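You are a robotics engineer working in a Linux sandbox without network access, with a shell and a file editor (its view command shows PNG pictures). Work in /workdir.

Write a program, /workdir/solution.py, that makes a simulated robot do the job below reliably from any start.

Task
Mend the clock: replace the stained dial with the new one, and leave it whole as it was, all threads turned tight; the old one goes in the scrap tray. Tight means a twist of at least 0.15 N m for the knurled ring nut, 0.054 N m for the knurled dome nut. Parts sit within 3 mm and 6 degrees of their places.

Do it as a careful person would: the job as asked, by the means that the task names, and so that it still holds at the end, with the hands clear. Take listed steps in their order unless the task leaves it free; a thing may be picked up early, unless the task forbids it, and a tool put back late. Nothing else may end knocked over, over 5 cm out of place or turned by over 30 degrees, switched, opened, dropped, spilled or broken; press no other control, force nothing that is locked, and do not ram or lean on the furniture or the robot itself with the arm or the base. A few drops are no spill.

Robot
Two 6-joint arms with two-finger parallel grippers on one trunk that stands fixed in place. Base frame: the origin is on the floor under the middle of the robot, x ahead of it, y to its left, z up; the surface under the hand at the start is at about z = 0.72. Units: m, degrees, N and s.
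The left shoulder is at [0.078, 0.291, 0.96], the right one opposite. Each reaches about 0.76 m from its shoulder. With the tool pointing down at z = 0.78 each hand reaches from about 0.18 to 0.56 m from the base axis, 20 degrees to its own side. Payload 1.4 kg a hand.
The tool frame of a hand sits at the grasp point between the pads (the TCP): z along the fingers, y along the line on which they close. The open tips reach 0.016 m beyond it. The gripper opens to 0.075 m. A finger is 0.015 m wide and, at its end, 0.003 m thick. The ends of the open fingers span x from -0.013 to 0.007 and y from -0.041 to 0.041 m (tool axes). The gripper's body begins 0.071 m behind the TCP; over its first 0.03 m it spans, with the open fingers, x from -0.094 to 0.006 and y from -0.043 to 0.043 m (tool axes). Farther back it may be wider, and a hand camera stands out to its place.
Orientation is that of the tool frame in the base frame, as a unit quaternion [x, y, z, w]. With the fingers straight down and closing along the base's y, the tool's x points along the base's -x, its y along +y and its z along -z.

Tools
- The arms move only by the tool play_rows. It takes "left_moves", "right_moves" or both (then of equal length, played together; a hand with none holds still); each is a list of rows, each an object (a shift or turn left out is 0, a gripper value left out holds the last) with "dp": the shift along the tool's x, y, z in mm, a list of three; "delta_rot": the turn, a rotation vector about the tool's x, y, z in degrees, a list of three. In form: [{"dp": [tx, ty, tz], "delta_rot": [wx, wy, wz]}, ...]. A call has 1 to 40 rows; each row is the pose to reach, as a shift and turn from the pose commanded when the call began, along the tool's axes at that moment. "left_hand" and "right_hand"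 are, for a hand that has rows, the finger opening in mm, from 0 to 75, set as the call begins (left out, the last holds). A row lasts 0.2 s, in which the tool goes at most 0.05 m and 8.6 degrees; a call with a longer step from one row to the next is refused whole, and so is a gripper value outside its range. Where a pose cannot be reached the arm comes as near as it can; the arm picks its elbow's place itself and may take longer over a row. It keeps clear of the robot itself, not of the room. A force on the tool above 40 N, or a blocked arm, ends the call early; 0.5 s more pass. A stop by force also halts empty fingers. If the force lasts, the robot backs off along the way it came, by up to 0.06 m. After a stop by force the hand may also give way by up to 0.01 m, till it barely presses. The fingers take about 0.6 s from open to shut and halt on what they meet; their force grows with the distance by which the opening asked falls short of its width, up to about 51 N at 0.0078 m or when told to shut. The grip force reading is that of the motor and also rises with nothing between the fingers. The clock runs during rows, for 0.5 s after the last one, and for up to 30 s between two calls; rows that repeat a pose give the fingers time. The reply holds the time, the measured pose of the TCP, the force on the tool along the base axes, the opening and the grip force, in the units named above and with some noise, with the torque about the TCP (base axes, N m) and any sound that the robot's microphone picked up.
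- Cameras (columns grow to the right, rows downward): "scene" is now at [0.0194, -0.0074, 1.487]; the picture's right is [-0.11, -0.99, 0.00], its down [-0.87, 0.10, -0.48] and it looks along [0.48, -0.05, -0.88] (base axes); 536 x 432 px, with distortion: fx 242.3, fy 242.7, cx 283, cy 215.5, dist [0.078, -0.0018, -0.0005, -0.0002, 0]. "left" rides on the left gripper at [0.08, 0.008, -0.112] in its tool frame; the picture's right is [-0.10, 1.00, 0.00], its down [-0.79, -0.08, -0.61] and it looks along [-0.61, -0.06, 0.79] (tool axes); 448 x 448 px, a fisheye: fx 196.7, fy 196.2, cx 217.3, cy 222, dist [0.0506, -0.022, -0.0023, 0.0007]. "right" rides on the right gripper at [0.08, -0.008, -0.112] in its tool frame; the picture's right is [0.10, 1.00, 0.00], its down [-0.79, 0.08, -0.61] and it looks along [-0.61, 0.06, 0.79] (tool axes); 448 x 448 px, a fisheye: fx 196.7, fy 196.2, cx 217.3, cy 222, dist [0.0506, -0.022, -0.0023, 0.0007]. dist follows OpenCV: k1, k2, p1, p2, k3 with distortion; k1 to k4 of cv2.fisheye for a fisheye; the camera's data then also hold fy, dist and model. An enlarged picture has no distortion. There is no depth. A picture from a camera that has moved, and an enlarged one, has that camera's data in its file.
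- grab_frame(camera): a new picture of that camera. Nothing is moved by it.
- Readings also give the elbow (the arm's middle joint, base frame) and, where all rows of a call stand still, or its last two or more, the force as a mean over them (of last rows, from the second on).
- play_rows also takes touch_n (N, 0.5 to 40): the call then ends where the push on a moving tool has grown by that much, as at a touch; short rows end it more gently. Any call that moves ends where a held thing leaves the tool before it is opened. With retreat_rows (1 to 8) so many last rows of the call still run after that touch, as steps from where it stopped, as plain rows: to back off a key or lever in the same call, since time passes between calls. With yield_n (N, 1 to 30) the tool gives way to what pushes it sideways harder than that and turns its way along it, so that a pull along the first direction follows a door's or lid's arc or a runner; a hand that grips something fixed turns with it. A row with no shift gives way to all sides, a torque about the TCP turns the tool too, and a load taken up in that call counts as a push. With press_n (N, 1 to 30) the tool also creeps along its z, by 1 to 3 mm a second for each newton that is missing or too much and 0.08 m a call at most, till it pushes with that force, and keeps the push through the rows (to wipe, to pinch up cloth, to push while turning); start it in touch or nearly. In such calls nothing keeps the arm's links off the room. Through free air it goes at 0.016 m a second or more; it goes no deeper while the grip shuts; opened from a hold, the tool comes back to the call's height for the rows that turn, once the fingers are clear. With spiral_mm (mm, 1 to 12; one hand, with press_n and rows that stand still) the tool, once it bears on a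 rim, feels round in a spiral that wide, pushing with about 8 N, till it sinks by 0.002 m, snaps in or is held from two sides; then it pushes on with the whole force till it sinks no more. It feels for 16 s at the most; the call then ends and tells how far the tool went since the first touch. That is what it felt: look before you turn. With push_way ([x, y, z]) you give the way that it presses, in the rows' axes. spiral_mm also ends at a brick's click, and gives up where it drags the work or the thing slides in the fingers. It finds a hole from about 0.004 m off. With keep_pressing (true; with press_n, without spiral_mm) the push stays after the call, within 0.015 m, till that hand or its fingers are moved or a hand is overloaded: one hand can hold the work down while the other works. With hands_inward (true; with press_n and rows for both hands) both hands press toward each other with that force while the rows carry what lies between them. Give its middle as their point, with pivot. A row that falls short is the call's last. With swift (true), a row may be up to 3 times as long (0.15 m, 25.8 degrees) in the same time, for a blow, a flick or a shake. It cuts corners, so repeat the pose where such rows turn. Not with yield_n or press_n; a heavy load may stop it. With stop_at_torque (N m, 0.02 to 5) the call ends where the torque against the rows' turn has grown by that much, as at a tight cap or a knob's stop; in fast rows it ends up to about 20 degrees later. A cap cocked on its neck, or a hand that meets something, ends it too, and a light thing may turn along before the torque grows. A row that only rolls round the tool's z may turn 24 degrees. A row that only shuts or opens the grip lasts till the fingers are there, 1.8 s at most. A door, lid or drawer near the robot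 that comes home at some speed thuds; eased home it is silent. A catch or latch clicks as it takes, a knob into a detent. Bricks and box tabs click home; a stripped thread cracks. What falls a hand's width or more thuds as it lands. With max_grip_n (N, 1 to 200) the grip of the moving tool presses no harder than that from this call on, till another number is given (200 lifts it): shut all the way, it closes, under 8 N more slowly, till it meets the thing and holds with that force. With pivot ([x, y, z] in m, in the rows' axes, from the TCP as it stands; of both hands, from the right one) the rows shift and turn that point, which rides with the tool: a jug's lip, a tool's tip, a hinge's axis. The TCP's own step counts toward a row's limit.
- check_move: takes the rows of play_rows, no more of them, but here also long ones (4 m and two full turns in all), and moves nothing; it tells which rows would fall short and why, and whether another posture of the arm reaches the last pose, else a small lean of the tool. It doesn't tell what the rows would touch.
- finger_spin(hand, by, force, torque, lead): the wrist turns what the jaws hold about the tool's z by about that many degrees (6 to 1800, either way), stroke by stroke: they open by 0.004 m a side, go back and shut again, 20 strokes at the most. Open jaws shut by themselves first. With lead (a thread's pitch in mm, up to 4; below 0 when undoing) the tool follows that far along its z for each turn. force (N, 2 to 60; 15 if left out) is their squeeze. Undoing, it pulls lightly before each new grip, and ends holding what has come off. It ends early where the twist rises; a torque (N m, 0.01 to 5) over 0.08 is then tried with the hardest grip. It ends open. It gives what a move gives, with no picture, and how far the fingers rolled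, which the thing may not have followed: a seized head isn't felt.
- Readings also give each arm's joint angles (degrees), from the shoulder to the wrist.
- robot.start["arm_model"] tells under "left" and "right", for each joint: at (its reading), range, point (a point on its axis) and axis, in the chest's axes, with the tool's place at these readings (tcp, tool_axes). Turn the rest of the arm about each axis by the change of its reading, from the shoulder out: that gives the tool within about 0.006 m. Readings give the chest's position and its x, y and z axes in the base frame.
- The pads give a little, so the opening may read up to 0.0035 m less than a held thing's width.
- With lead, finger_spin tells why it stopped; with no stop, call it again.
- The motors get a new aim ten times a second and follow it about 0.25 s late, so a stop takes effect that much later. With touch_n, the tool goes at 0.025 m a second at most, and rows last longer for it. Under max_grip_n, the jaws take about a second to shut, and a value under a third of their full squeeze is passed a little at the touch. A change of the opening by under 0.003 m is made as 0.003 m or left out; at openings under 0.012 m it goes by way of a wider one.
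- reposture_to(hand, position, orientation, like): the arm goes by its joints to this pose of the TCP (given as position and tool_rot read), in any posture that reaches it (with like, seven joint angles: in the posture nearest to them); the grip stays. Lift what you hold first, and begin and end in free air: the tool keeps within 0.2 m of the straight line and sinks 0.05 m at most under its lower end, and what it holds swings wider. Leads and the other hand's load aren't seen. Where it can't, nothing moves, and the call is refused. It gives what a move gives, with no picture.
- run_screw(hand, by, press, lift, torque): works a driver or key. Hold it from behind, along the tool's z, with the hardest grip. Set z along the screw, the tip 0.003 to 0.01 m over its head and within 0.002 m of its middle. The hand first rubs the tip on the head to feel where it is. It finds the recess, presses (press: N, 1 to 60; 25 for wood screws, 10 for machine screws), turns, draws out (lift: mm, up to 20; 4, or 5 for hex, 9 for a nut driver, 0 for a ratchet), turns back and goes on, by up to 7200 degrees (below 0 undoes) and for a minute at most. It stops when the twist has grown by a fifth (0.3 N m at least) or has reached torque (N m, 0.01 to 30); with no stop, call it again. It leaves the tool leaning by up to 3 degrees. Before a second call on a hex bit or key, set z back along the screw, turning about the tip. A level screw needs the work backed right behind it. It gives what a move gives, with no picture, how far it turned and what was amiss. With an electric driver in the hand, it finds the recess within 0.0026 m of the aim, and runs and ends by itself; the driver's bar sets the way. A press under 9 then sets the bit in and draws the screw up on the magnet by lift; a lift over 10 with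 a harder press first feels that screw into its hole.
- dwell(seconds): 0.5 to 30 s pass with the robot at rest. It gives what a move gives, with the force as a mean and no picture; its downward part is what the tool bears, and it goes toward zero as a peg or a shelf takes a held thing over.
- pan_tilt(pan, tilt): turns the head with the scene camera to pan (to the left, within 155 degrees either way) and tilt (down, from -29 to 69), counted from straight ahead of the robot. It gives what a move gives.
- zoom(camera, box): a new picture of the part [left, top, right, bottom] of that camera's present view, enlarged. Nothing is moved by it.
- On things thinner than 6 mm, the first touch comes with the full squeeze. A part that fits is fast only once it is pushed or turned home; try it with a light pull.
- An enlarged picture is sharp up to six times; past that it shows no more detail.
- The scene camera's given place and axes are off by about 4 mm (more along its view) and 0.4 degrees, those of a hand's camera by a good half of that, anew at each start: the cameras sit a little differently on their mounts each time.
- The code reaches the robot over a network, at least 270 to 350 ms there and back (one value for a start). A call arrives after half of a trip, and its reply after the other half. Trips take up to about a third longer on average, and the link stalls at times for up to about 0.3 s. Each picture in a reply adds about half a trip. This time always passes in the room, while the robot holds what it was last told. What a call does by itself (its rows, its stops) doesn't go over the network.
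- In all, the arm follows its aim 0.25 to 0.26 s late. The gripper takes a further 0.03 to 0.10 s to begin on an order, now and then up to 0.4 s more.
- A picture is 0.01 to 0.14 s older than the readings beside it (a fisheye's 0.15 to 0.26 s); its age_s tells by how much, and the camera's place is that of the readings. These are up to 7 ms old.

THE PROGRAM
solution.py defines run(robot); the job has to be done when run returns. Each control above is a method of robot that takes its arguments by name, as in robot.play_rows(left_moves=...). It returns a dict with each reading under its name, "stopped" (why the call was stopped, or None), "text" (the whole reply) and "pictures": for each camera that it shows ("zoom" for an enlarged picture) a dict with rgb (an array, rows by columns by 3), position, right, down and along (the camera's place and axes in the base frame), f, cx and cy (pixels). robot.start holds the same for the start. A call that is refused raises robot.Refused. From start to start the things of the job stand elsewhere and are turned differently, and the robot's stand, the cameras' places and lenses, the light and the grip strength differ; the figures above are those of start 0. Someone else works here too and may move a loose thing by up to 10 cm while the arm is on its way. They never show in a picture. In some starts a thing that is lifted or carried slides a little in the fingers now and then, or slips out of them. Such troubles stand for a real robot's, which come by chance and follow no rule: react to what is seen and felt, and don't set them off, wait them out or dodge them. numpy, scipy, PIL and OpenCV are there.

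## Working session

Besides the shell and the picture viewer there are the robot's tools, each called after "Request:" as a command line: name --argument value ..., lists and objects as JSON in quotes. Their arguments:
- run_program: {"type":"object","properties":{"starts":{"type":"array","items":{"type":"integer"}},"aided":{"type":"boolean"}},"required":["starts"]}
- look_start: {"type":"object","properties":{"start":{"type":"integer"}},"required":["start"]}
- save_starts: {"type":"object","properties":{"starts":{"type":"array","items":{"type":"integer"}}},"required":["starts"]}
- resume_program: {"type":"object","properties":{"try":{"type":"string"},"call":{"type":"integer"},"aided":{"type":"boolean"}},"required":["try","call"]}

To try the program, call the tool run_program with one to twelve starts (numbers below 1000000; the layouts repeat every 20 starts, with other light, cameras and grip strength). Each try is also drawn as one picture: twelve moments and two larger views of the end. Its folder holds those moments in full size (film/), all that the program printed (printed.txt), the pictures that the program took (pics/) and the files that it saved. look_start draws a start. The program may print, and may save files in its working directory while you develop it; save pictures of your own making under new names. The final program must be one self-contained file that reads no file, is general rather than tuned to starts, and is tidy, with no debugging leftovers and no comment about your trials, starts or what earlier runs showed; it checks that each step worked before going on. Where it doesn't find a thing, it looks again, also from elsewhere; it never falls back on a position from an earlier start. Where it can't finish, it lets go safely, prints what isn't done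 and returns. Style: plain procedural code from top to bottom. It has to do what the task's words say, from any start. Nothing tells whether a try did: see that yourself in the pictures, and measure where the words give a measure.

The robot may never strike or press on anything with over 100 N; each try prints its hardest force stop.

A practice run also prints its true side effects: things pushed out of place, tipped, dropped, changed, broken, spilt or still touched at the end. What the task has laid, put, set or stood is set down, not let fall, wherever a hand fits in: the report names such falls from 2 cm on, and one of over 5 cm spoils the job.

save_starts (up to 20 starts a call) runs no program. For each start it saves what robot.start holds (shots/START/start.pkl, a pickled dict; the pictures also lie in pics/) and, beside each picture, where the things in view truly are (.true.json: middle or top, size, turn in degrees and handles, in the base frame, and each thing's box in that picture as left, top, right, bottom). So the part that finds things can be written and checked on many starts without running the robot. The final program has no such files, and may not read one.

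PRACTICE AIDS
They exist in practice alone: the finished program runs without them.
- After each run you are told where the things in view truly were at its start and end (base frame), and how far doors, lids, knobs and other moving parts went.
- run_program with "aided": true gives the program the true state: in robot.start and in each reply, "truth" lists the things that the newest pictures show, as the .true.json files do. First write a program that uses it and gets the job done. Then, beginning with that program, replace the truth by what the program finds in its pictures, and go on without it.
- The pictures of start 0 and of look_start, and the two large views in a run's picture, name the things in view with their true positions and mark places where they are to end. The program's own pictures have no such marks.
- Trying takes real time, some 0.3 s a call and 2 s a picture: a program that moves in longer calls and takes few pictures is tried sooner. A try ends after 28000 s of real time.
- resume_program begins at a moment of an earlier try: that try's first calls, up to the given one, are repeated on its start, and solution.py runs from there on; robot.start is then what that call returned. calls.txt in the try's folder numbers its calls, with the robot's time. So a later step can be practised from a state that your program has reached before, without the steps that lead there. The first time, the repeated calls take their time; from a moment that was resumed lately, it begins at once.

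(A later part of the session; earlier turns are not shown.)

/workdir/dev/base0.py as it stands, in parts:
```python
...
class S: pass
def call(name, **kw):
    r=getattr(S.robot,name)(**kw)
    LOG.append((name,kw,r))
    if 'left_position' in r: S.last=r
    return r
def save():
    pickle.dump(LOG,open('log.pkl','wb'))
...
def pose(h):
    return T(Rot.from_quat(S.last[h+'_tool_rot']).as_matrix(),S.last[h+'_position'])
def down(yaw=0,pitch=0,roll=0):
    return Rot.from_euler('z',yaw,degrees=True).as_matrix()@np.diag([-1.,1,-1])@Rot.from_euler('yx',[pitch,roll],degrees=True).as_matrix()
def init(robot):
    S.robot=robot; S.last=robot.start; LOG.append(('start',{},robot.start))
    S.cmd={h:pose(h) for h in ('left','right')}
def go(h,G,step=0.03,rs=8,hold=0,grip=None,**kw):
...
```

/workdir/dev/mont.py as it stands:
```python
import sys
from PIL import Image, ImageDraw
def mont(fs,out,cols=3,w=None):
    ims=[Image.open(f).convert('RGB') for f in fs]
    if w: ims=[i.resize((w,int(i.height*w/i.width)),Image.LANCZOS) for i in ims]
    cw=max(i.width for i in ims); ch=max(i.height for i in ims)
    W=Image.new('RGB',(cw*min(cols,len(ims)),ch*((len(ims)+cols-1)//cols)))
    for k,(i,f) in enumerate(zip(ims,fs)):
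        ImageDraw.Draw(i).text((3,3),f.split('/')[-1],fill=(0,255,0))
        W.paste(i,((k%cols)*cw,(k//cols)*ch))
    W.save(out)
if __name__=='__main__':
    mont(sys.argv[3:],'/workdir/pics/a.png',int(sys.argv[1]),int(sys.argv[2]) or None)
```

View /workdir/pics/a.png

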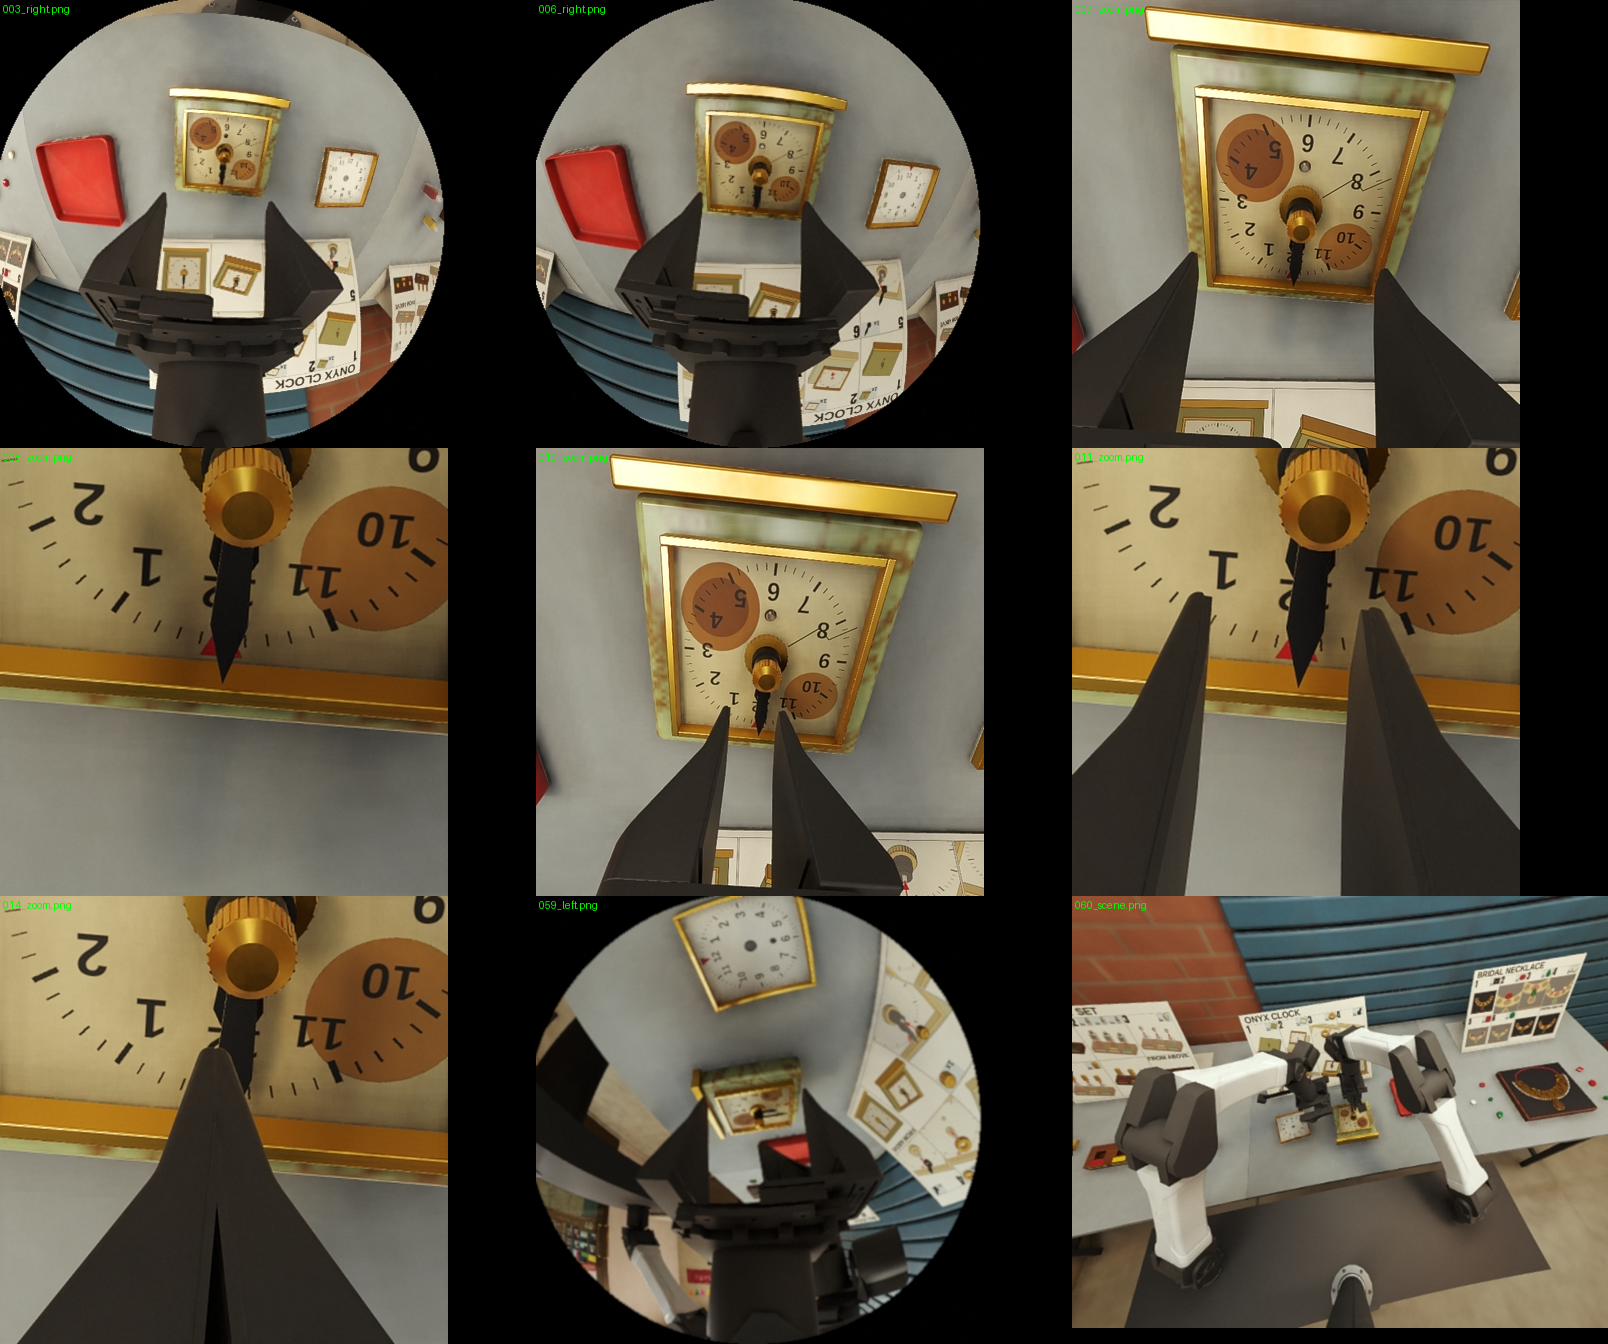

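```bash
cd /workdir/dev; cat > kin0.py <<'EOF'
import numpy as np, pickle
from scipy.spatial.transform import Rotation as Rot
np.set_printoptions(precision=3,suppress=True,linewidth=200)
IDX=[0,1,3,4,5,6]
def T(R,p):
    M=np.eye(4); M[:3,:3]=R; M[:3,3]=p; return M
def rotm(v): return Rot.from_rotvec(v).as_matrix()
class Arm:
    def __init__(s,start,h):
        m=start['arm_model'][h]; s.h=h
        s.q0=np.radians(np.array(m['at'])[IDX]); c=np.array([0,0,0.96])
        s.pt=np.array(m['point'])[IDX]+c; s.ax=np.array(m['axis'])[IDX]; s.ax/=np.linalg.norm(s.ax,axis=1)[:,None]
        s.T0=T(Rot.from_matrix(np.array(m['tool_axes']).T).as_matrix(),np.array(m['tcp'])+c)
        s.rng=np.radians(np.array(m['range'])[IDX])
    def fk(s,q,jac=False):
        M=np.eye(4); A=[];P=[]
        for i in range(6):
            A.append(M[:3,:3]@s.ax[i]); P.append(M[:3,:3]@s.pt[i]+M[:3,3])
            R=rotm(s.ax[i]*(q[i]-s.q0[i])); M=M@T(R,s.pt[i]-R@s.pt[i])
        M=M@s.T0
        if jac:
            A=np.array(A);P=np.array(P)
            return M,np.vstack([np.cross(A,M[:3,3]-P).T,A.T])
        return M
    def ik(s,G,q):
        q=np.array(q,float)
        for i in range(50):
            M,J=s.fk(q,True)
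            e=np.r_[G[:3,3]-M[:3,3],Rot.from_matrix(G[:3,:3]@M[:3,:3].T).as_rotvec()]
            if np.abs(e).max()<1e-7: break
            d=np.linalg.solve(J.T@J+1e-6*np.eye(6),J.T@e); q+=d*min(1,0.3/np.abs(d).max())
        return q
def rpose(r,h): return T(Rot.from_quat(r[h+'_tool_rot']).as_matrix(),r[h+'_position'])
def rq(r,h): return np.radians(np.array(r[h+'_joint angles'])[IDX])
EOF
cat > a1.py <<'EOF'
from kin0 import *
import sys
L=pickle.load(open(sys.argv[1],'rb'))
st=L[0][2]; h='right'; A=Arm(st,h); cmd=rpose(st,h)
print(A.fk(np.zeros(6)))
q=np.zeros(6);M=np.eye(4)
for i in range(6):
    print(i,M[:3,:3]@A.ax[i],(M[:3,:3]@A.pt[i]+M[:3,3])*1000)
    R=rotm(A.ax[i]*(q[i]-A.q0[i])); M=M@T(R,A.pt[i]-R@A.pt[i])
for n,kw,r in L[1:]:
    if n=='play_rows' and h+'_moves' in kw:
        row=kw[h+'_moves'][-1]
        cmd=cmd@T(rotm(np.radians(row['delta_rot'])),np.array(row['dp'])/1000)
        q=rq(r,h); qm=A.ik(rpose(r,h),q); qc=A.ik(cmd,q)
        print(r['time_s'],'fkerr',(A.fk(q)[:3,3]-r[h+'_position'])*1000,'qc',np.degrees(qc),'e',np.degrees(qm-qc).round(2))
EOF
python3 a1.py ../runs/004_start2/log.pkl
```

```text
[[ 1.    -0.     0.     0.064]
 [-0.     0.     1.    -0.134]
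 [-0.    -1.     0.     1.543]
 [ 0.     0.     0.     1.   ]]
0 [0. 0. 1.] [  60.  -300.   919.1]
1 [0. 1. 0.] [  79.985 -299.97   960.   ]
2 [0. 1. 0.] [  80.043 -300.032 1224.05 ]
3 [ 0.  1. -0.] [  20.143 -299.982 1468.992]
4 [ 1. -0.  0.] [ -19.43  -300.065 1542.999]
5 [0. 1. 0.] [  20.111 -264.768 1542.964]
4.0 fkerr [-0.114 -0.323 -0.362] qc [27.47  43.918 61.394 74.687 89.994 27.463] e [-0.04 -1.63  1.34 -0.38 -0.3  -0.27]
5.9 fkerr [ 0.243 -0.18   0.002] qc [27.47  46.742 72.561 60.695 89.994 27.463] e [-0.03 -0.99 -0.45  0.51 -0.3  -0.25]
9.6 fkerr [-0.327 -0.092 -0.215] qc [27.47  46.742 72.561 60.695 89.994 27.463] e [ 0.04 -0.79 -0.3   0.38 -0.14 -0.19]
12.6 fkerr [-0.055  0.101 -0.278] qc [27.47  46.742 72.561 60.695 89.994 27.463] e [ 0.04 -0.77 -0.34  0.4  -0.14 -0.19]
14.1 fkerr [-0.079 -0.027  0.291] qc [27.412 46.96  72.172 60.868 89.994 27.405] e [-0.13 -0.83  0.08  0.23 -0.25 -0.25]
15.1 fkerr [ 0.216 -0.029 -0.161] qc [27.354 47.178 71.779 61.041 89.994 27.347] e [-0.06 -1.05  0.71 -0.18 -0.25 -0.17]
16.1 fkerr [ 0.062 -0.119  0.319] qc [27.297 47.398 71.384 61.217 89.994 27.29 ] e [-0.   -1.04  1.16 -0.38 -0.25 -0.11]
17.2 fkerr [-0.209 -0.059  0.351] qc [27.24  47.619 70.986 61.393 89.994 27.233] e [-0.07 -1.01  1.27 -0.52 -0.25 -0.07]
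18.4 fkerr [-0.206  0.14  -0.375] qc [27.183 47.842 70.585 61.572 89.994 27.176] e [ 0.07 -0.96  1.12 -0.68 -0.25 -0.04]
19.4 fkerr [ 0.164 -0.271  0.298] qc [27.126 48.066 70.182 61.751 89.994 27.119] e [ 0.09 -0.76  0.81 -0.57 -0.25  0.09]
20.5 fkerr [ 0.337 -0.179  0.134] qc [27.183 47.842 70.585 61.572 89.994 27.176] e [ 0.02 -0.65  0.58 -0.6  -0.3   0.02]
21.5 fkerr [-0.102  0.196  0.134] qc [27.24  47.619 70.986 61.393 89.994 27.233] e [ 0.14 -0.44  0.18 -0.46 -0.14  0.03]
22.5 fkerr [ 0.368 -0.041  0.234] qc [27.297 47.398 71.384 61.217 89.994 27.29 ] e [ 0.03 -0.17 -0.27 -0.18 -0.2  -0.08]
23.6 fkerr [0.355 0.207 0.21 ] qc [27.354 47.178 71.779 61.041 89.994 27.347] e [ 0.05 -0.04 -0.32 -0.1  -0.15 -0.06]
24.6 fkerr [-0.034  0.381 -0.068] qc [27.412 46.96  72.172 60.868 89.994 27.405] e [ 0.06  0.19 -0.51  0.11 -0.15 -0.17]
25.6 fkerr [-0.008  0.245  0.151] qc [27.47  46.742 72.561 60.695 89.994 27.463] e [ 0.02  0.45 -0.41  0.27 -0.16 -0.21]
26.6 fkerr [0.481 0.135 0.104] qc [27.582 46.855 72.359 60.785 89.994 27.575] e [-0.05  0.24  0.15 -0.09 -0.16 -0.28]
27.7 fkerr [ 0.242 -0.032  0.275] qc [27.693 46.969 72.155 60.875 89.994 27.686] e [-0.09  0.2   0.26 -0.06 -0.21 -0.32]
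28.7 fkerr [0.173 0.171 0.175] qc [27.804 47.084 71.949 60.966 89.994 27.797] e [-0.13  0.07  0.47 -0.14 -0.21 -0.36]
29.8 fkerr [0.331 0.298 0.375] qc [27.915 47.199 71.742 61.058 89.994 27.908] e [-0.02  0.09  0.52 -0.04 -0.17 -0.37]
30.8 fkerr [0.158 0.499 0.275] qc [28.026 47.315 71.534 61.15  89.994 28.018] e [-0.1  -0.08  0.79 -0.2  -0.27 -0.45]
31.8 fkerr [0.158 0.362 0.017] qc [28.136 47.432 71.324 61.243 89.994 28.129] e [-0.16 -0.26  0.54 -0.23 -0.15 -0.5 ]
32.8 fkerr [0.328 0.158 0.05 ] qc [28.026 47.315 71.534 61.15  89.994 28.018] e [-0.05 -0.1   0.28 -0.18 -0.26 -0.39]
33.9 fkerr [ 0.128  0.358 -0.05 ] qc [27.915 47.199 71.742 61.058 89.994 27.908] e [ 0.03  0.03  0.02 -0.05 -0.26 -0.32]
35.0 fkerr [ 0.502 -0.07   0.05 ] qc [27.804 47.084 71.949 60.966 89.994 27.797] e [ 0.11  0.13 -0.13  0.   -0.26 -0.23]
36.0 fkerr [ 0.502 -0.248  0.193] qc [27.693 46.969 72.155 60.875 89.994 27.686] e [ 0.15  0.17 -0.1  -0.08 -0.26 -0.19]
37.0 fkerr [0.125 0.024 0.482] qc [27.582 46.855 72.359 60.785 89.994 27.575] e [ 0.14  0.46 -0.34  0.18 -0.16  0.02]
38.1 fkerr [ 0.073 -0.075 -0.025] qc [27.47  46.742 72.561 60.695 89.994 27.463] e [ 0.24  0.46 -0.26  0.21 -0.21  0.12]
39.1 fkerr [-0.098 -0.17   0.046] qc [27.47  46.675 72.447 60.877 89.994 27.463] e [ 0.24  0.47 -0.05 -0.01 -0.21  0.12]
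40.1 fkerr [-0.098 -0.07  -0.054] qc [27.47  46.608 72.331 61.06  89.994 27.463] e [ 0.26  0.57 -0.02 -0.09 -0.11  0.15]
41.2 fkerr [-0.098 -0.07  -0.054] qc [27.47  46.541 72.214 61.243 89.994 27.463] e [ 0.26  0.64  0.09 -0.27 -0.11  0.15]
42.2 fkerr [ 0.102  0.153 -0.054] qc [27.47  46.476 72.096 61.427 89.994 27.463] e [ 0.22  0.74  0.17 -0.35 -0.16  0.11]
43.2 fkerr [ 0.031  0.159 -0.182] qc [27.47  46.411 71.977 61.611 89.994 27.463] e [ 0.22  0.7   0.43 -0.57 -0.16  0.1 ]
44.3 fkerr [0.299 0.138 0.207] qc [27.47  46.347 71.857 61.795 89.994 27.463] e [ 0.14  0.75  0.5  -0.69 -0.16  0.03]
45.3 fkerr [-0.3    0.134 -0.182] qc [27.47  46.411 71.977 61.611 89.994 27.463] e [ 0.11  0.78  0.28 -0.5  -0.16 -0.  ]
46.4 fkerr [-0.3    0.134 -0.182] qc [27.47  46.476 72.096 61.427 89.994 27.463] e [ 0.11  0.72  0.16 -0.32 -0.16 -0.  ]
47.4 fkerr [-0.029  0.228 -0.154] qc [27.47  46.541 72.214 61.243 89.994 27.463] e [ 0.14  0.58  0.17 -0.29 -0.11  0.02]
48.5 fkerr [ 0.142 -0.178 -0.325] qc [27.47  46.608 72.331 61.06  89.994 27.463] e [ 0.18  0.47  0.1  -0.26 -0.16 -0.05]
49.5 fkerr [0.002 0.053 0.346] qc [27.47  46.675 72.447 60.877 89.994 27.463] e [ 0.24  0.61 -0.21  0.16 -0.16  0.01]
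50.6 fkerr [-0.033  0.092  0.051] qc [27.47  46.742 72.561 60.695 89.994 27.463] e [ 0.21  0.47 -0.16  0.1  -0.21 -0.02]
```

```bash
cd /workdir/dev; cat > base1.py <<'EOF'
def campose(p): return T(Rot.from_matrix(np.array([p['right'],p['down'],p['along']]).T).as_matrix(),p['position'])
def lens(p,X):
    X=np.atleast_2d(X); x=X[:,:2]/X[:,2:]; r=np.linalg.norm(x,axis=1)+1e-12
    m=p.get('model')
    if m=='fisheye':
        th=np.arctan2(np.linalg.norm(X[:,:2],axis=1),X[:,2]); k=p['dist']
        x=X[:,:2]/(np.linalg.norm(X[:,:2],axis=1)+1e-12)[:,None]*(th*(1+k[0]*th**2+k[1]*th**4+k[2]*th**6+k[3]*th**8))[:,None]
    elif m=='radial':
        k1,k2,p1,p2,k3=p['dist']; r2=r*r; u,v=x.T; g=1+k1*r2+k2*r2**2+k3*r2**3
        x=np.c_[u*g+2*p1*u*v+p2*(r2+2*u*u),v*g+p1*(r2+2*v*v)+2*p2*u*v]
    return x*[p['f'],p.get('fy',p['f'])]+[p['cx'],p['cy']]
def app(M,X): return np.asarray(X)@M[:3,:3].T+M[:3,3]
def zoom_at(cam,c,rad):
    p=S.robot.start['pictures'][cam]
    if cam=='scene': C=campose(p)
    else:
        st=S.robot.start
        C=pose(cam)@np.linalg.inv(T(Rot.from_quat(st[cam+'_tool_rot']).as_matrix(),st[cam+'_position']))@campose(p)
    X=app(np.linalg.inv(C),c); u=lens(p,X)[0]; w=p['f']*rad/np.linalg.norm(X)
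    H,W=p['rgb'].shape[:2]
    box=[max(0,u[0]-w),max(0,u[1]-w),min(W,u[0]+w),min(H,u[1]+w)]
    try:
        return call('zoom',camera=cam,box=[int(round(b)) for b in box])
    except S.robot.Refused as e: print('refused',e)
EOF
cat > e2.py <<'EOF'
def run(robot):
    init(robot)
    c=np.array([0.42,-0.09,0.753]); d=np.array([0.442,0.132,0.723])
    go('right',T(down(0),[0.33,-0.3,0.95]))
    go('left',T(down(0,-20),d+[0.07,0,0.07]),hold=3)
    zoom_at('left',d,0.08)
    for dx in (-.028,.028):
        for dy in (-.028,.028): zoom_at('left',d+[dx,dy,0],0.042)
    go('left',T(down(0,0),d+[0.03,0,0.05]),hold=3)
    zoom_at('left',d,0.08)
    for dx in (-.028,.028):
        for dy in (-.028,.028): zoom_at('left',d+[dx,dy,0],0.042)
    for h in ('left','right'):
        go(h,T(down(0),c+[0,0,0.12]))
        for yaw,pit,off in [(0,0,[0,0,.12]),(0,0,[0,0,.06]),(0,0,[0,0,.09]),(30,0,[0,0,.06]),(60,0,[0,0,.06]),(30,0,[0,0,.06]),(0,0,[0,0,.06]),(-30,0,[0,0,.06]),(-60,0,[0,0,.06]),(0,0,[0,0,.06]),(0,15,[0,0,.06]),(0,-15,[0,0,.06]),(0,0,[0,0.08,.06]),(0,0,[0,-0.08,.06]),(0,0,[0.06,0,.06]),(0,0,[-0.06,0,.08]),(0,0,[0,0,.06])]:
            go(h,T(down(yaw,pit),c+off),hold=3)
            zoom_at(h,c,0.08)
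        go(h,T(down(0),c+[0,0,0.12]))
        if h=='left': go('left',T(down(0),[0.33,0.25,0.9]))
    go('right',T(down(0),[0.38,-0.09,0.85]),grip=30)
    go('left',T(down(-90,-20),[0.38,0.12,0.80]),hold=3)
    call('grab_frame',camera='left')
    zoom_at('left',[0.38,-0.09,0.87],0.08)
    zoom_at('left',[0.38,-0.09,0.85],0.04)
    zoom_at('scene',[0.38,-0.09,0.87],0.1)
    save()
EOF
cat base0.py base1.py e2.py > ../solution.py
```

```text
(no output)
```

Request:
run_program --starts '[2]'

```text
start 2: the program ran to its end; ended at 120 s after 92 calls; force stops 0; side effects: none; picture: runs/005_start2/film.png
truly, at the start (base frame, m): new dial middle [0.442, 0.132, 0.727], turned 98.0 degrees; knurled ring nut middle [0.42, -0.09, 0.757], turned -90.0 degrees; hour hand middle [0.432, -0.09, 0.765], turned -90.0 degrees; minute hand middle [0.439, -0.09, 0.774], turned -90.0 degrees; knurled dome nut middle [0.42, -0.09, 0.784], turned -90.0 degrees; stained dial middle [0.42, -0.09, 0.757], turned -90.0 degrees; scrap tray top [0.49, -0.35, 0.724], turned -90.0 degrees; onyx clock case middle [0.414, -0.09, 0.752], turned -90.0 degrees; scrap tray middle [0.49, -0.35, 0.734], turned -90.0 degrees; rose attar vial middle [0.41, 0.395, 0.75], turned -78.0 degrees; leaflet middle [0.691, 0.013, 0.853], turned -85.0 degrees; round gem middle [0.42, -0.56, 0.726], turned -90.0 degrees; khus attar vial middle [0.36, 0.475, 0.75], turned -55.0 degrees
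truly, at the end (base frame, m): new dial middle [0.442, 0.132, 0.727], turned 98.0 degrees; knurled ring nut middle [0.433, -0.104, 0.757], turned -95.0 degrees; hour hand middle [0.444, -0.105, 0.765], turned -95.0 degrees; minute hand middle [0.452, -0.106, 0.774], turned -95.0 degrees; knurled dome nut middle [0.433, -0.104, 0.784], turned -95.0 degrees; stained dial middle [0.433, -0.104, 0.757], turned -95.0 degrees; scrap tray top [0.49, -0.35, 0.724], turned -90.0 degrees; onyx clock case middle [0.427, -0.104, 0.752], turned -95.0 degrees; rose attar vial middle [0.41, 0.395, 0.75], turned -78.0 degrees; khus attar vial middle [0.36, 0.475, 0.75], turned -55.0 degrees; jasmine attar vial middle [0.49, 0.475, 0.75], turned -110.0 degrees; scrap tray middle [0.49, -0.35, 0.734], turned -90.0 degrees; leaflet middle [0.691, 0.013, 0.853], turned -85.0 degrees
2.6 cmd [330. 250. 900.] err [  0.   84.9 -57.3] rot [  0.23 -12.17   0.34] F [3.6, -0.6, 0.6] gap 0.075 None
right t 65.2 cmd [420. -90. 873.] err [0.6 1.  4.5] rot [ 0.8  -0.46  0.11] F [-5.7, -3.3, -1.3] gap 0.075 None
right t 66.8 cmd [420. -90. 873.] err [0.8 1.7 4.6] rot [ 0.8  -0.46  0.23] F [-4.4, -2.9, -1.7] gap 0.075 None
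right t 69.3 cmd [420. -90. 813.] err [2.  3.5 8.3] rot [ 0.92 -0.46  0.23] F [0.3, -0.1, 1.7] gap 0.075 None
right t 71.6 cmd [420. -90. 843.] err [ -4.8  -0.4 -10.8] rot [-0.23  1.49  0.11] F [-0.1, 0.0, -1.3] gap 0.075 None
right t 74.3 cmd [420. -90. 813.] err [2.  1.2 6.6] rot [ 0.54 -0.69 -0.45] F [-0.8, -1.1, -0.2] gap 0.075 None
right t 77.0 cmd [420. -90. 813.] err [-0.2 -2.  -1.7] rot [-0.29  0.5  -0.82] F [2.4, 1.5, -0.3] gap 0.075 None
right t 79.7 cmd [420. -90. 813.] err [0.7 1.4 3.9] rot [ 0.26 -0.52  0.85] F [-0.3, -1.1, 0.1] gap 0.075 None
right t 82.4 cmd [420. -90. 813.] err [-0.8  1.1 -2.7] rot [-0.11  0.34  0.92] F [2.7, 2.0, -0.8] gap 0.075 None
right t 85.1 cmd [420. -90. 813.] err [-3.5 -1.  -5.1] rot [-0.35  0.92  0.82] F [1.5, 1.1, -0.7] gap 0.075 None
right t 87.9 cmd [420. -90. 813.] err [-2.5  0.6 -5.2] rot [-0.37  0.74  0.77] F [1.4, 1.1, -0.6] gap 0.075 None
right t 91.4 cmd [420. -90. 813.] err [ 0.5 -2.4  3.1] rot [ 0.34 -0.34 -0.69] F [-2.1, -0.7, 0.1] gap 0.075 None
right t 93.8 cmd [420. -90. 813.] err [0.  0.8 2.2] rot [ 0.01 -0.86  0.11] F [-4.8, -1.7, 0.3] gap 0.075 None
right t 96.5 cmd [420. -90. 813.] err [-0.8 -2.5 -6. ] rot [-0.06  1.33  0.45] F [3.7, 1.1, -0.8] gap 0.075 None
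right t 99.0 cmd [420. -10. 813.] err [ 1.8 -4.6  3.6] rot [ 0.46 -0.92  0.34] F [-4.3, -3.4, -0.8] gap 0.075 None
right t 102.1 cmd [ 420. -170.  813.] err [-1.4 -0.7 -3.6] rot [-0.57  0.8  -0.23] F [3.3, 1.4, 0.0] gap 0.075 None
right t 104.8 cmd [480. -90. 813.] err [ 3.9 -3.5  4.2] rot [-0.11 -0.46  0.11] F [-4.5, -1.7, -0.5] gap 0.075 None
right t 107.8 cmd [360. -90. 833.] err [-2.5 -3.  -5.4] rot [-0.57  0.69  0.23] F [3.2, 2.0, -1.0] gap 0.075 None
right t 110.3 cmd [420. -90. 813.] err [-1.6  0.9  0.8] rot [ 0.11 -0.69 -0.11] F [-3.2, -1.8, -0.8] gap 0.075 None
right t 112.2 cmd [420. -90. 873.] err [-3.4 -1.1 -9. ] rot [-0.69  0.92 -0.11] F [0.0, -0.1, -1.4] gap 0.075 None
right t 114.0 cmd [380. -90. 850.] err [-1.3 -2.  -4.3] rot [-0.46  0.69  0.34] F [2.8, 0.8, -0.4] gap 0.0302 None
left t 117.8 cmd [380. 120. 800.] err [ 16.2  88.9 -42.2] rot [  0.34 -12.24   0.76] F [-1.7, 0.1, 1.2] gap 0.075 None
```

```bash
cd /workdir; head -24 runs/005_start2/printed.txt | cut -c1-330; python3 dev/mont.py 3 0 runs/005_start2/pics/003_zoom.png  $(ls runs/005_start2/pics/*.png | sed -n '4p;5p;9p' ) $(ls runs/005_start2/pics/*.png | tail -n 4) 2>&1 | tail -1;  ls runs/005_start2/pics/*.png | head -5
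```

```text
right t 1.3 cmd [ 330. -300.  950.] err [2.3 2.2 1.6] rot [ 0.23 -0.11 -0.11] F [2.5, 1.1, 1.8] gap 0.075 None
left t 4.6 cmd [512. 132. 793.] err [-5.9 -1.7  3.1] rot [-0.25  0.89  0.07] F [-2.7, 1.3, -0.2] gap 0.075 None
left t 9.1 cmd [472. 132. 773.] err [ 0.  -1.   4.4] rot [ 0.   -0.8  -0.11] F [-3.1, 1.4, 0.4] gap 0.075 None
left t 13.5 cmd [420. -90. 873.] err [ 18.3  80.9 -30.3] rot [-0.11 -0.57  0.  ] F [-1.2, 1.9, 0.2] gap 0.075 None
left t 15.2 cmd [420. -90. 873.] err [ 17.9  80.4 -29.9] rot [-0.11 -0.57 -0.11] F [-1.6, 1.4, 0.0] gap 0.075 None
left t 17.7 cmd [420. -90. 813.] err [ 19.6  77.8 -36.5] rot [ 0.11 -0.23 -0.34] F [3.6, -2.2, -0.2] gap 0.075 None
left t 20.0 cmd [420. -90. 843.] err [ 16.1  77.  -42.9] rot [ 0.34  0.23 -0.34] F [-1.2, 0.7, -1.7] gap 0.075 None
left t 22.7 cmd [420. -90. 813.] err [ 14.8  76.9 -42.3] rot [ 0.46  0.48 -0.45] F [3.2, -3.4, -1.2] gap 0.075 None
left t 25.4 cmd [420. -90. 813.] err [ 14.4  73.6 -40.3] rot [-0.54  0.48 -0.77] F [3.7, -2.6, 0.1] gap 0.075 None
left t 28.2 cmd [420. -90. 813.] err [ 16.2  76.3 -31.9] rot [-0.49 -0.37  0.38] F [-5.4, 3.2, 0.9] gap 0.075 None
left t 31.0 cmd [420. -90. 813.] err [ 18.1  76.  -30.6] rot [-0.46 -0.46  0.57] F [-5.6, 4.1, -0.2] gap 0.075 None
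left t 33.7 cmd [420. -90. 813.] err [ 19.8  77.  -30.8] rot [-0.62 -0.55  0.82] F [-1.2, 1.8, 0.8] gap 0.075 None
left t 36.4 cmd [420. -90. 813.] err [ 14.5  68.5 -37.2] rot [-0.68 -0.27  0.41] F [0.6, -2.2, 0.0] gap 0.075 None
left t 39.9 cmd [420. -90. 813.] err [ 12.9  77.6 -40.6] rot [ 0.23  0.8  -0.8 ] F [5.0, -3.7, -0.9] gap 0.075 None
left t 41.4 cmd [420. -90. 813.] err [ 18.7  75.2 -27.1] rot [ -0.33 -13.62   0.16] F [-3.4, 2.2, 0.8] gap 0.075 None
left t 44.1 cmd [420. -90. 813.] err [ 10.2  81.3 -45.5] rot [  0.64 -10.65  -0.49] F [0.5, -0.4, -0.9] gap 0.075 None
left t 46.6 cmd [420. -10. 813.] err [ 16.7  53.8 -39.7] rot [ -4.25 -13.32  -0.11] F [1.8, -4.9, -0.3] gap 0.075 None
left t 49.3 cmd [ 420. -170.  813.] err [ 18.5 105.6 -26.2] rot [  4.02 -12.4   -0.69] F [-1.8, 5.5, 3.5] gap 0.0746 None
left t 52.0 cmd [480. -90. 813.] err [ -0.2  75.  -35.5] rot [-0.46 -9.76 -1.03] F [0.8, -3.4, -1.9] gap 0.075 None
left t 54.9 cmd [360. -90. 833.] err [ 14.5  87.9 -50.8] rot [  0.23 -12.05  -0.11] F [1.6, -2.8, -1.1] gap 0.075 None
left t 57.5 cmd [420. -90. 813.] err [ 14.8  86.9 -32.3] rot [ -0.11 -12.86   0.23] F [-4.2, 3.3, 0.5] gap 0.075 None
left t 59.4 cmd [420. -90. 873.] err [  3.1  90.2 -44.7] rot [  0.69 -11.82   0.  ] F [0.8, 0.7, -0.2] gap 0.075 None
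left t 62.6 cmd [330. 250. 900.] err [  0.   84.9 -57.3] rot [  0.23 -12.17   0.34] F [3.6, -0.6, 0.6] gap 0.075 None
right t 65.2 cmd [420. -90. 873.] err [0.6 1.  4.5] rot [ 0.8  -0.46  0.11] F [-5.7, -3.3, -1.3] gap 0.075 None
runs/005_start2/pics/000_left.png
runs/005_start2/pics/000_right.png
runs/005_start2/pics/000_scene.png
runs/005_start2/pics/003_zoom.png
runs/005_start2/pics/004_zoom.png
```

```bash
cd /workdir; python3 -c "
import pickle
L=pickle.load(open('runs/005_start2/log.pkl','rb'))
for i,(n,kw,r) in enumerate(L):
    if n=='play_rows':
        ex=[l for l in r['text'].split('\n') if not l.startswith(('left_','right_','chest','head','time_s')) and 'joints allow' not in l]
        if ex: print(i,r['time_s'],ex)
"
python3 dev/mont.py 3 0  $(ls runs/005_start2/pics/*.png | sed -n '4p;5p;9p' ) $(ls runs/005_start2/pics/*.png | tail -n 3)
```

```text
14 13.5 ['left hand out of reach, approached as far as the arm can: row 6 (row 6: joint 4 at its end (1 is at the shoulder); short by 0.003 m and 0.0 degrees)']
35 41.4 ["left hand out of reach, approached as far as the arm can: row 1 (row 1: the arm can't take that pose from this posture; short by 0.0 m and 5.0 degrees)"]
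41 49.3 ["left hand out of reach, approached as far as the arm can: row 6 (row 6: the arm can't take that pose from this posture; short by 0.009 m and 0.0 degrees)"]
```

View /workdir/pics/a.png

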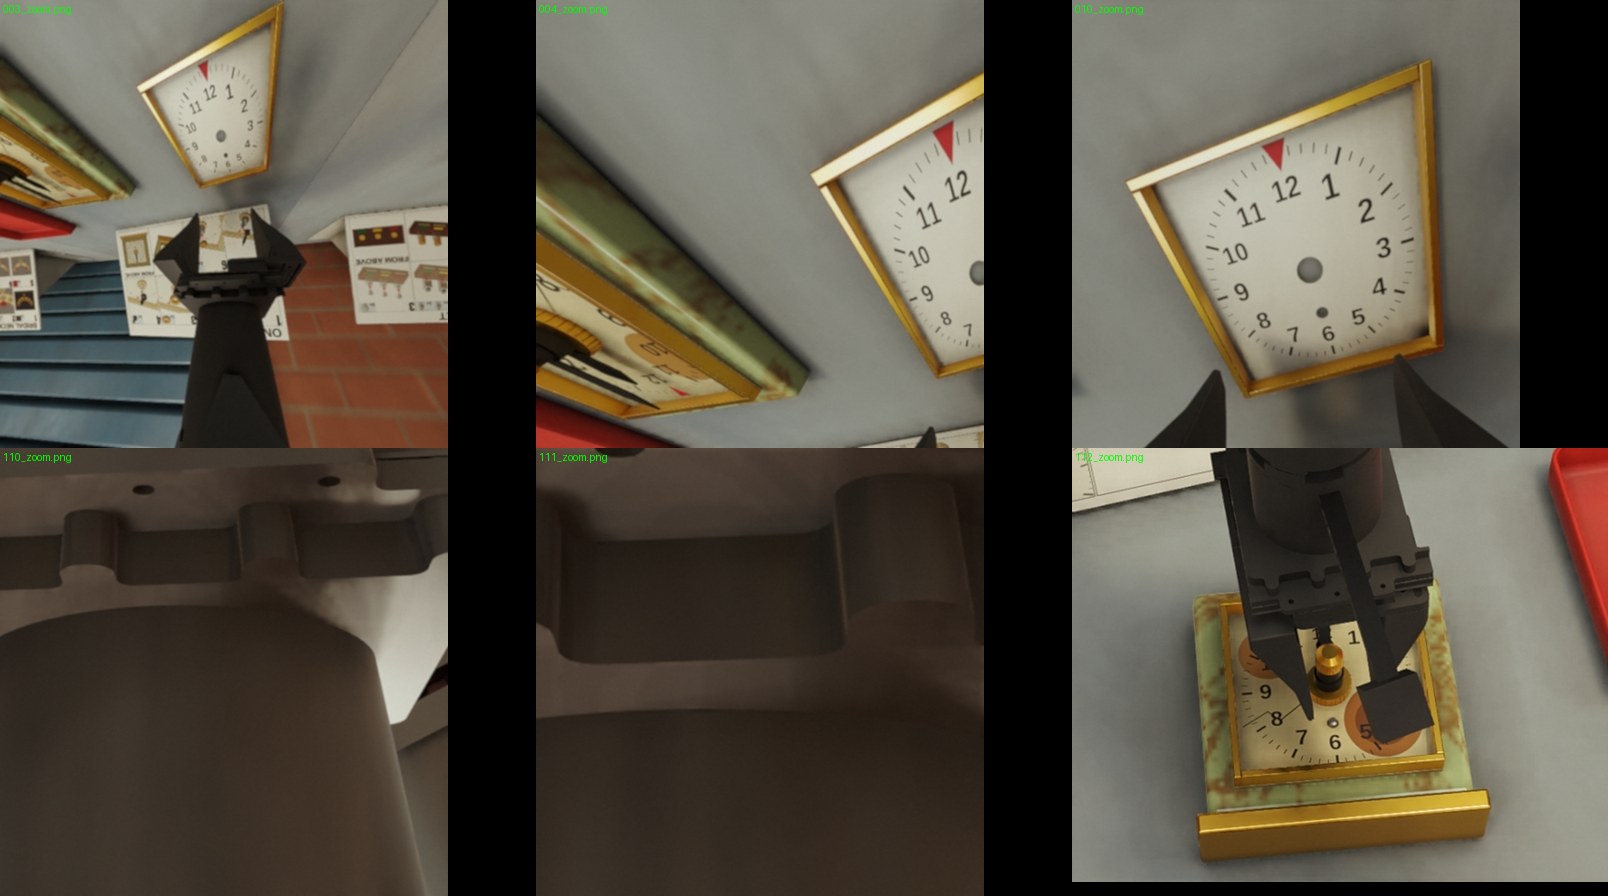

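```bash
cd /workdir/dev; cat > vis0.py <<'EOF'
from kin0 import *
import cv2
exec(open('/workdir/dev/base1.py').read().split('def zoom_at')[0])
def rect(p,D,half=0.06,res=0.0001,z=0):
    n=int(round(2*half/res))+1
    g=np.linspace(-half,half,n); X,Y=np.meshgrid(g,-g)
    P=np.c_[X.ravel(),Y.ravel(),np.full(n*n,z)]
    u=lens(p,app(D,P)).astype(np.float32).reshape(n,n,2)
    return cv2.remap(p['rgb'],u[...,0],u[...,1],cv2.INTER_CUBIC)
def show(img,name='a'): cv2.imwrite(f'/workdir/pics/{name}.png',img[...,::-1] if img.ndim==3 else img)
EOF
python3 - <<'EOF'
from vis0 import *
L=pickle.load(open('../runs/004_start2/log.pkl','rb'))
z=[r['pictures']['zoom'] for n,k,r in L if n=='zoom']
print({k:v for k,v in z[0].items() if k!='rgb'})
show(cv2.resize(z[0]['rgb'],None,fx=3,fy=3,interpolation=cv2.INTER_CUBIC)[200:950,300:1100])
EOF
```

```text
{'position': array([ 0.341, -0.099,  0.951]), 'right': array([-0.1  ,  0.995,  0.011]), 'down': array([0.78 , 0.071, 0.622]), 'along': array([ 0.618,  0.071, -0.783]), 'f': 344.0, 'cx': 216.5, 'cy': 305.5, 'age_s': 0.211}
```

View /workdir/pics/a.png

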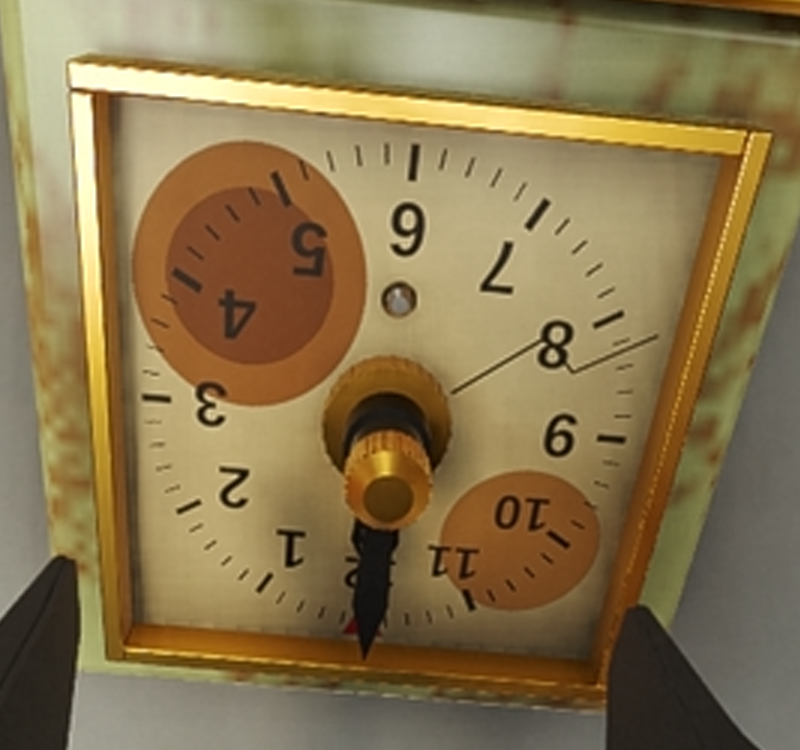

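```bash
cd /workdir/dev; python3 - <<'EOF'
from vis0 import *
from scipy.optimize import least_squares
L=pickle.load(open('../runs/004_start2/log.pkl','rb'))
z=[r['pictures']['zoom'] for n,k,r in L if n=='zoom']; p=z[0]
pts={6:(414,162),7:(538,214),8:(608,320),9:(611,439),10:(558,538),11:(469,599),1:(264,583),2:(188,508),3:(156,398),4:(186,279),5:(281,188)}
cv=lambda u:(np.array(u,float)+[300.5,200.5])/3-0.5
U=cv(list(pts.values())); a=np.radians(30*np.array(list(pts)))
Uc=cv([(68,60),(772,131),(106,658)])
D0=np.linalg.inv(campose(p))@T(rotm([0,0,-np.pi/2]),[.42,-.09,.753])
def res(x):
    D=D0@T(rotm(x[:3]),x[3:6])
    P=np.c_[np.sin(a)*x[6],np.cos(a)*x[6],0*a]
    C=np.array([[.055,-.055,x[7]],[-.055,-.055,x[7]],[.055,.055,x[7]]])
    return np.r_[(lens(p,app(D,P))-U).ravel(),(lens(p,app(D,C))-Uc).ravel()]
s=least_squares(res,[0,0,0,0,0,0,.044,.011]); x=s.x
print(np.degrees(x[:3]),x[3:]*1000,s.fun)
D=D0@T(rotm(x[:3]),x[3:6]); np.save('D0.npy',D)
show(np.hstack([rect(z[0],D,res=0.00015),rect(z[1],D,res=0.00015)]))
EOF
```

```text
[1.631 1.332 0.752] [-7.485 -1.43   5.623 44.43   9.094] [ 0.099  0.134 -0.077 -0.095  0.094 -0.265  0.152 -0.142  0.003  0.087 -0.128  0.178  0.038 -0.022 -0.062 -0.298 -0.025  0.054  0.026  0.183 -0.063  0.157 -0.09  -0.26  -0.106  0.211  0.191  0.082]
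```

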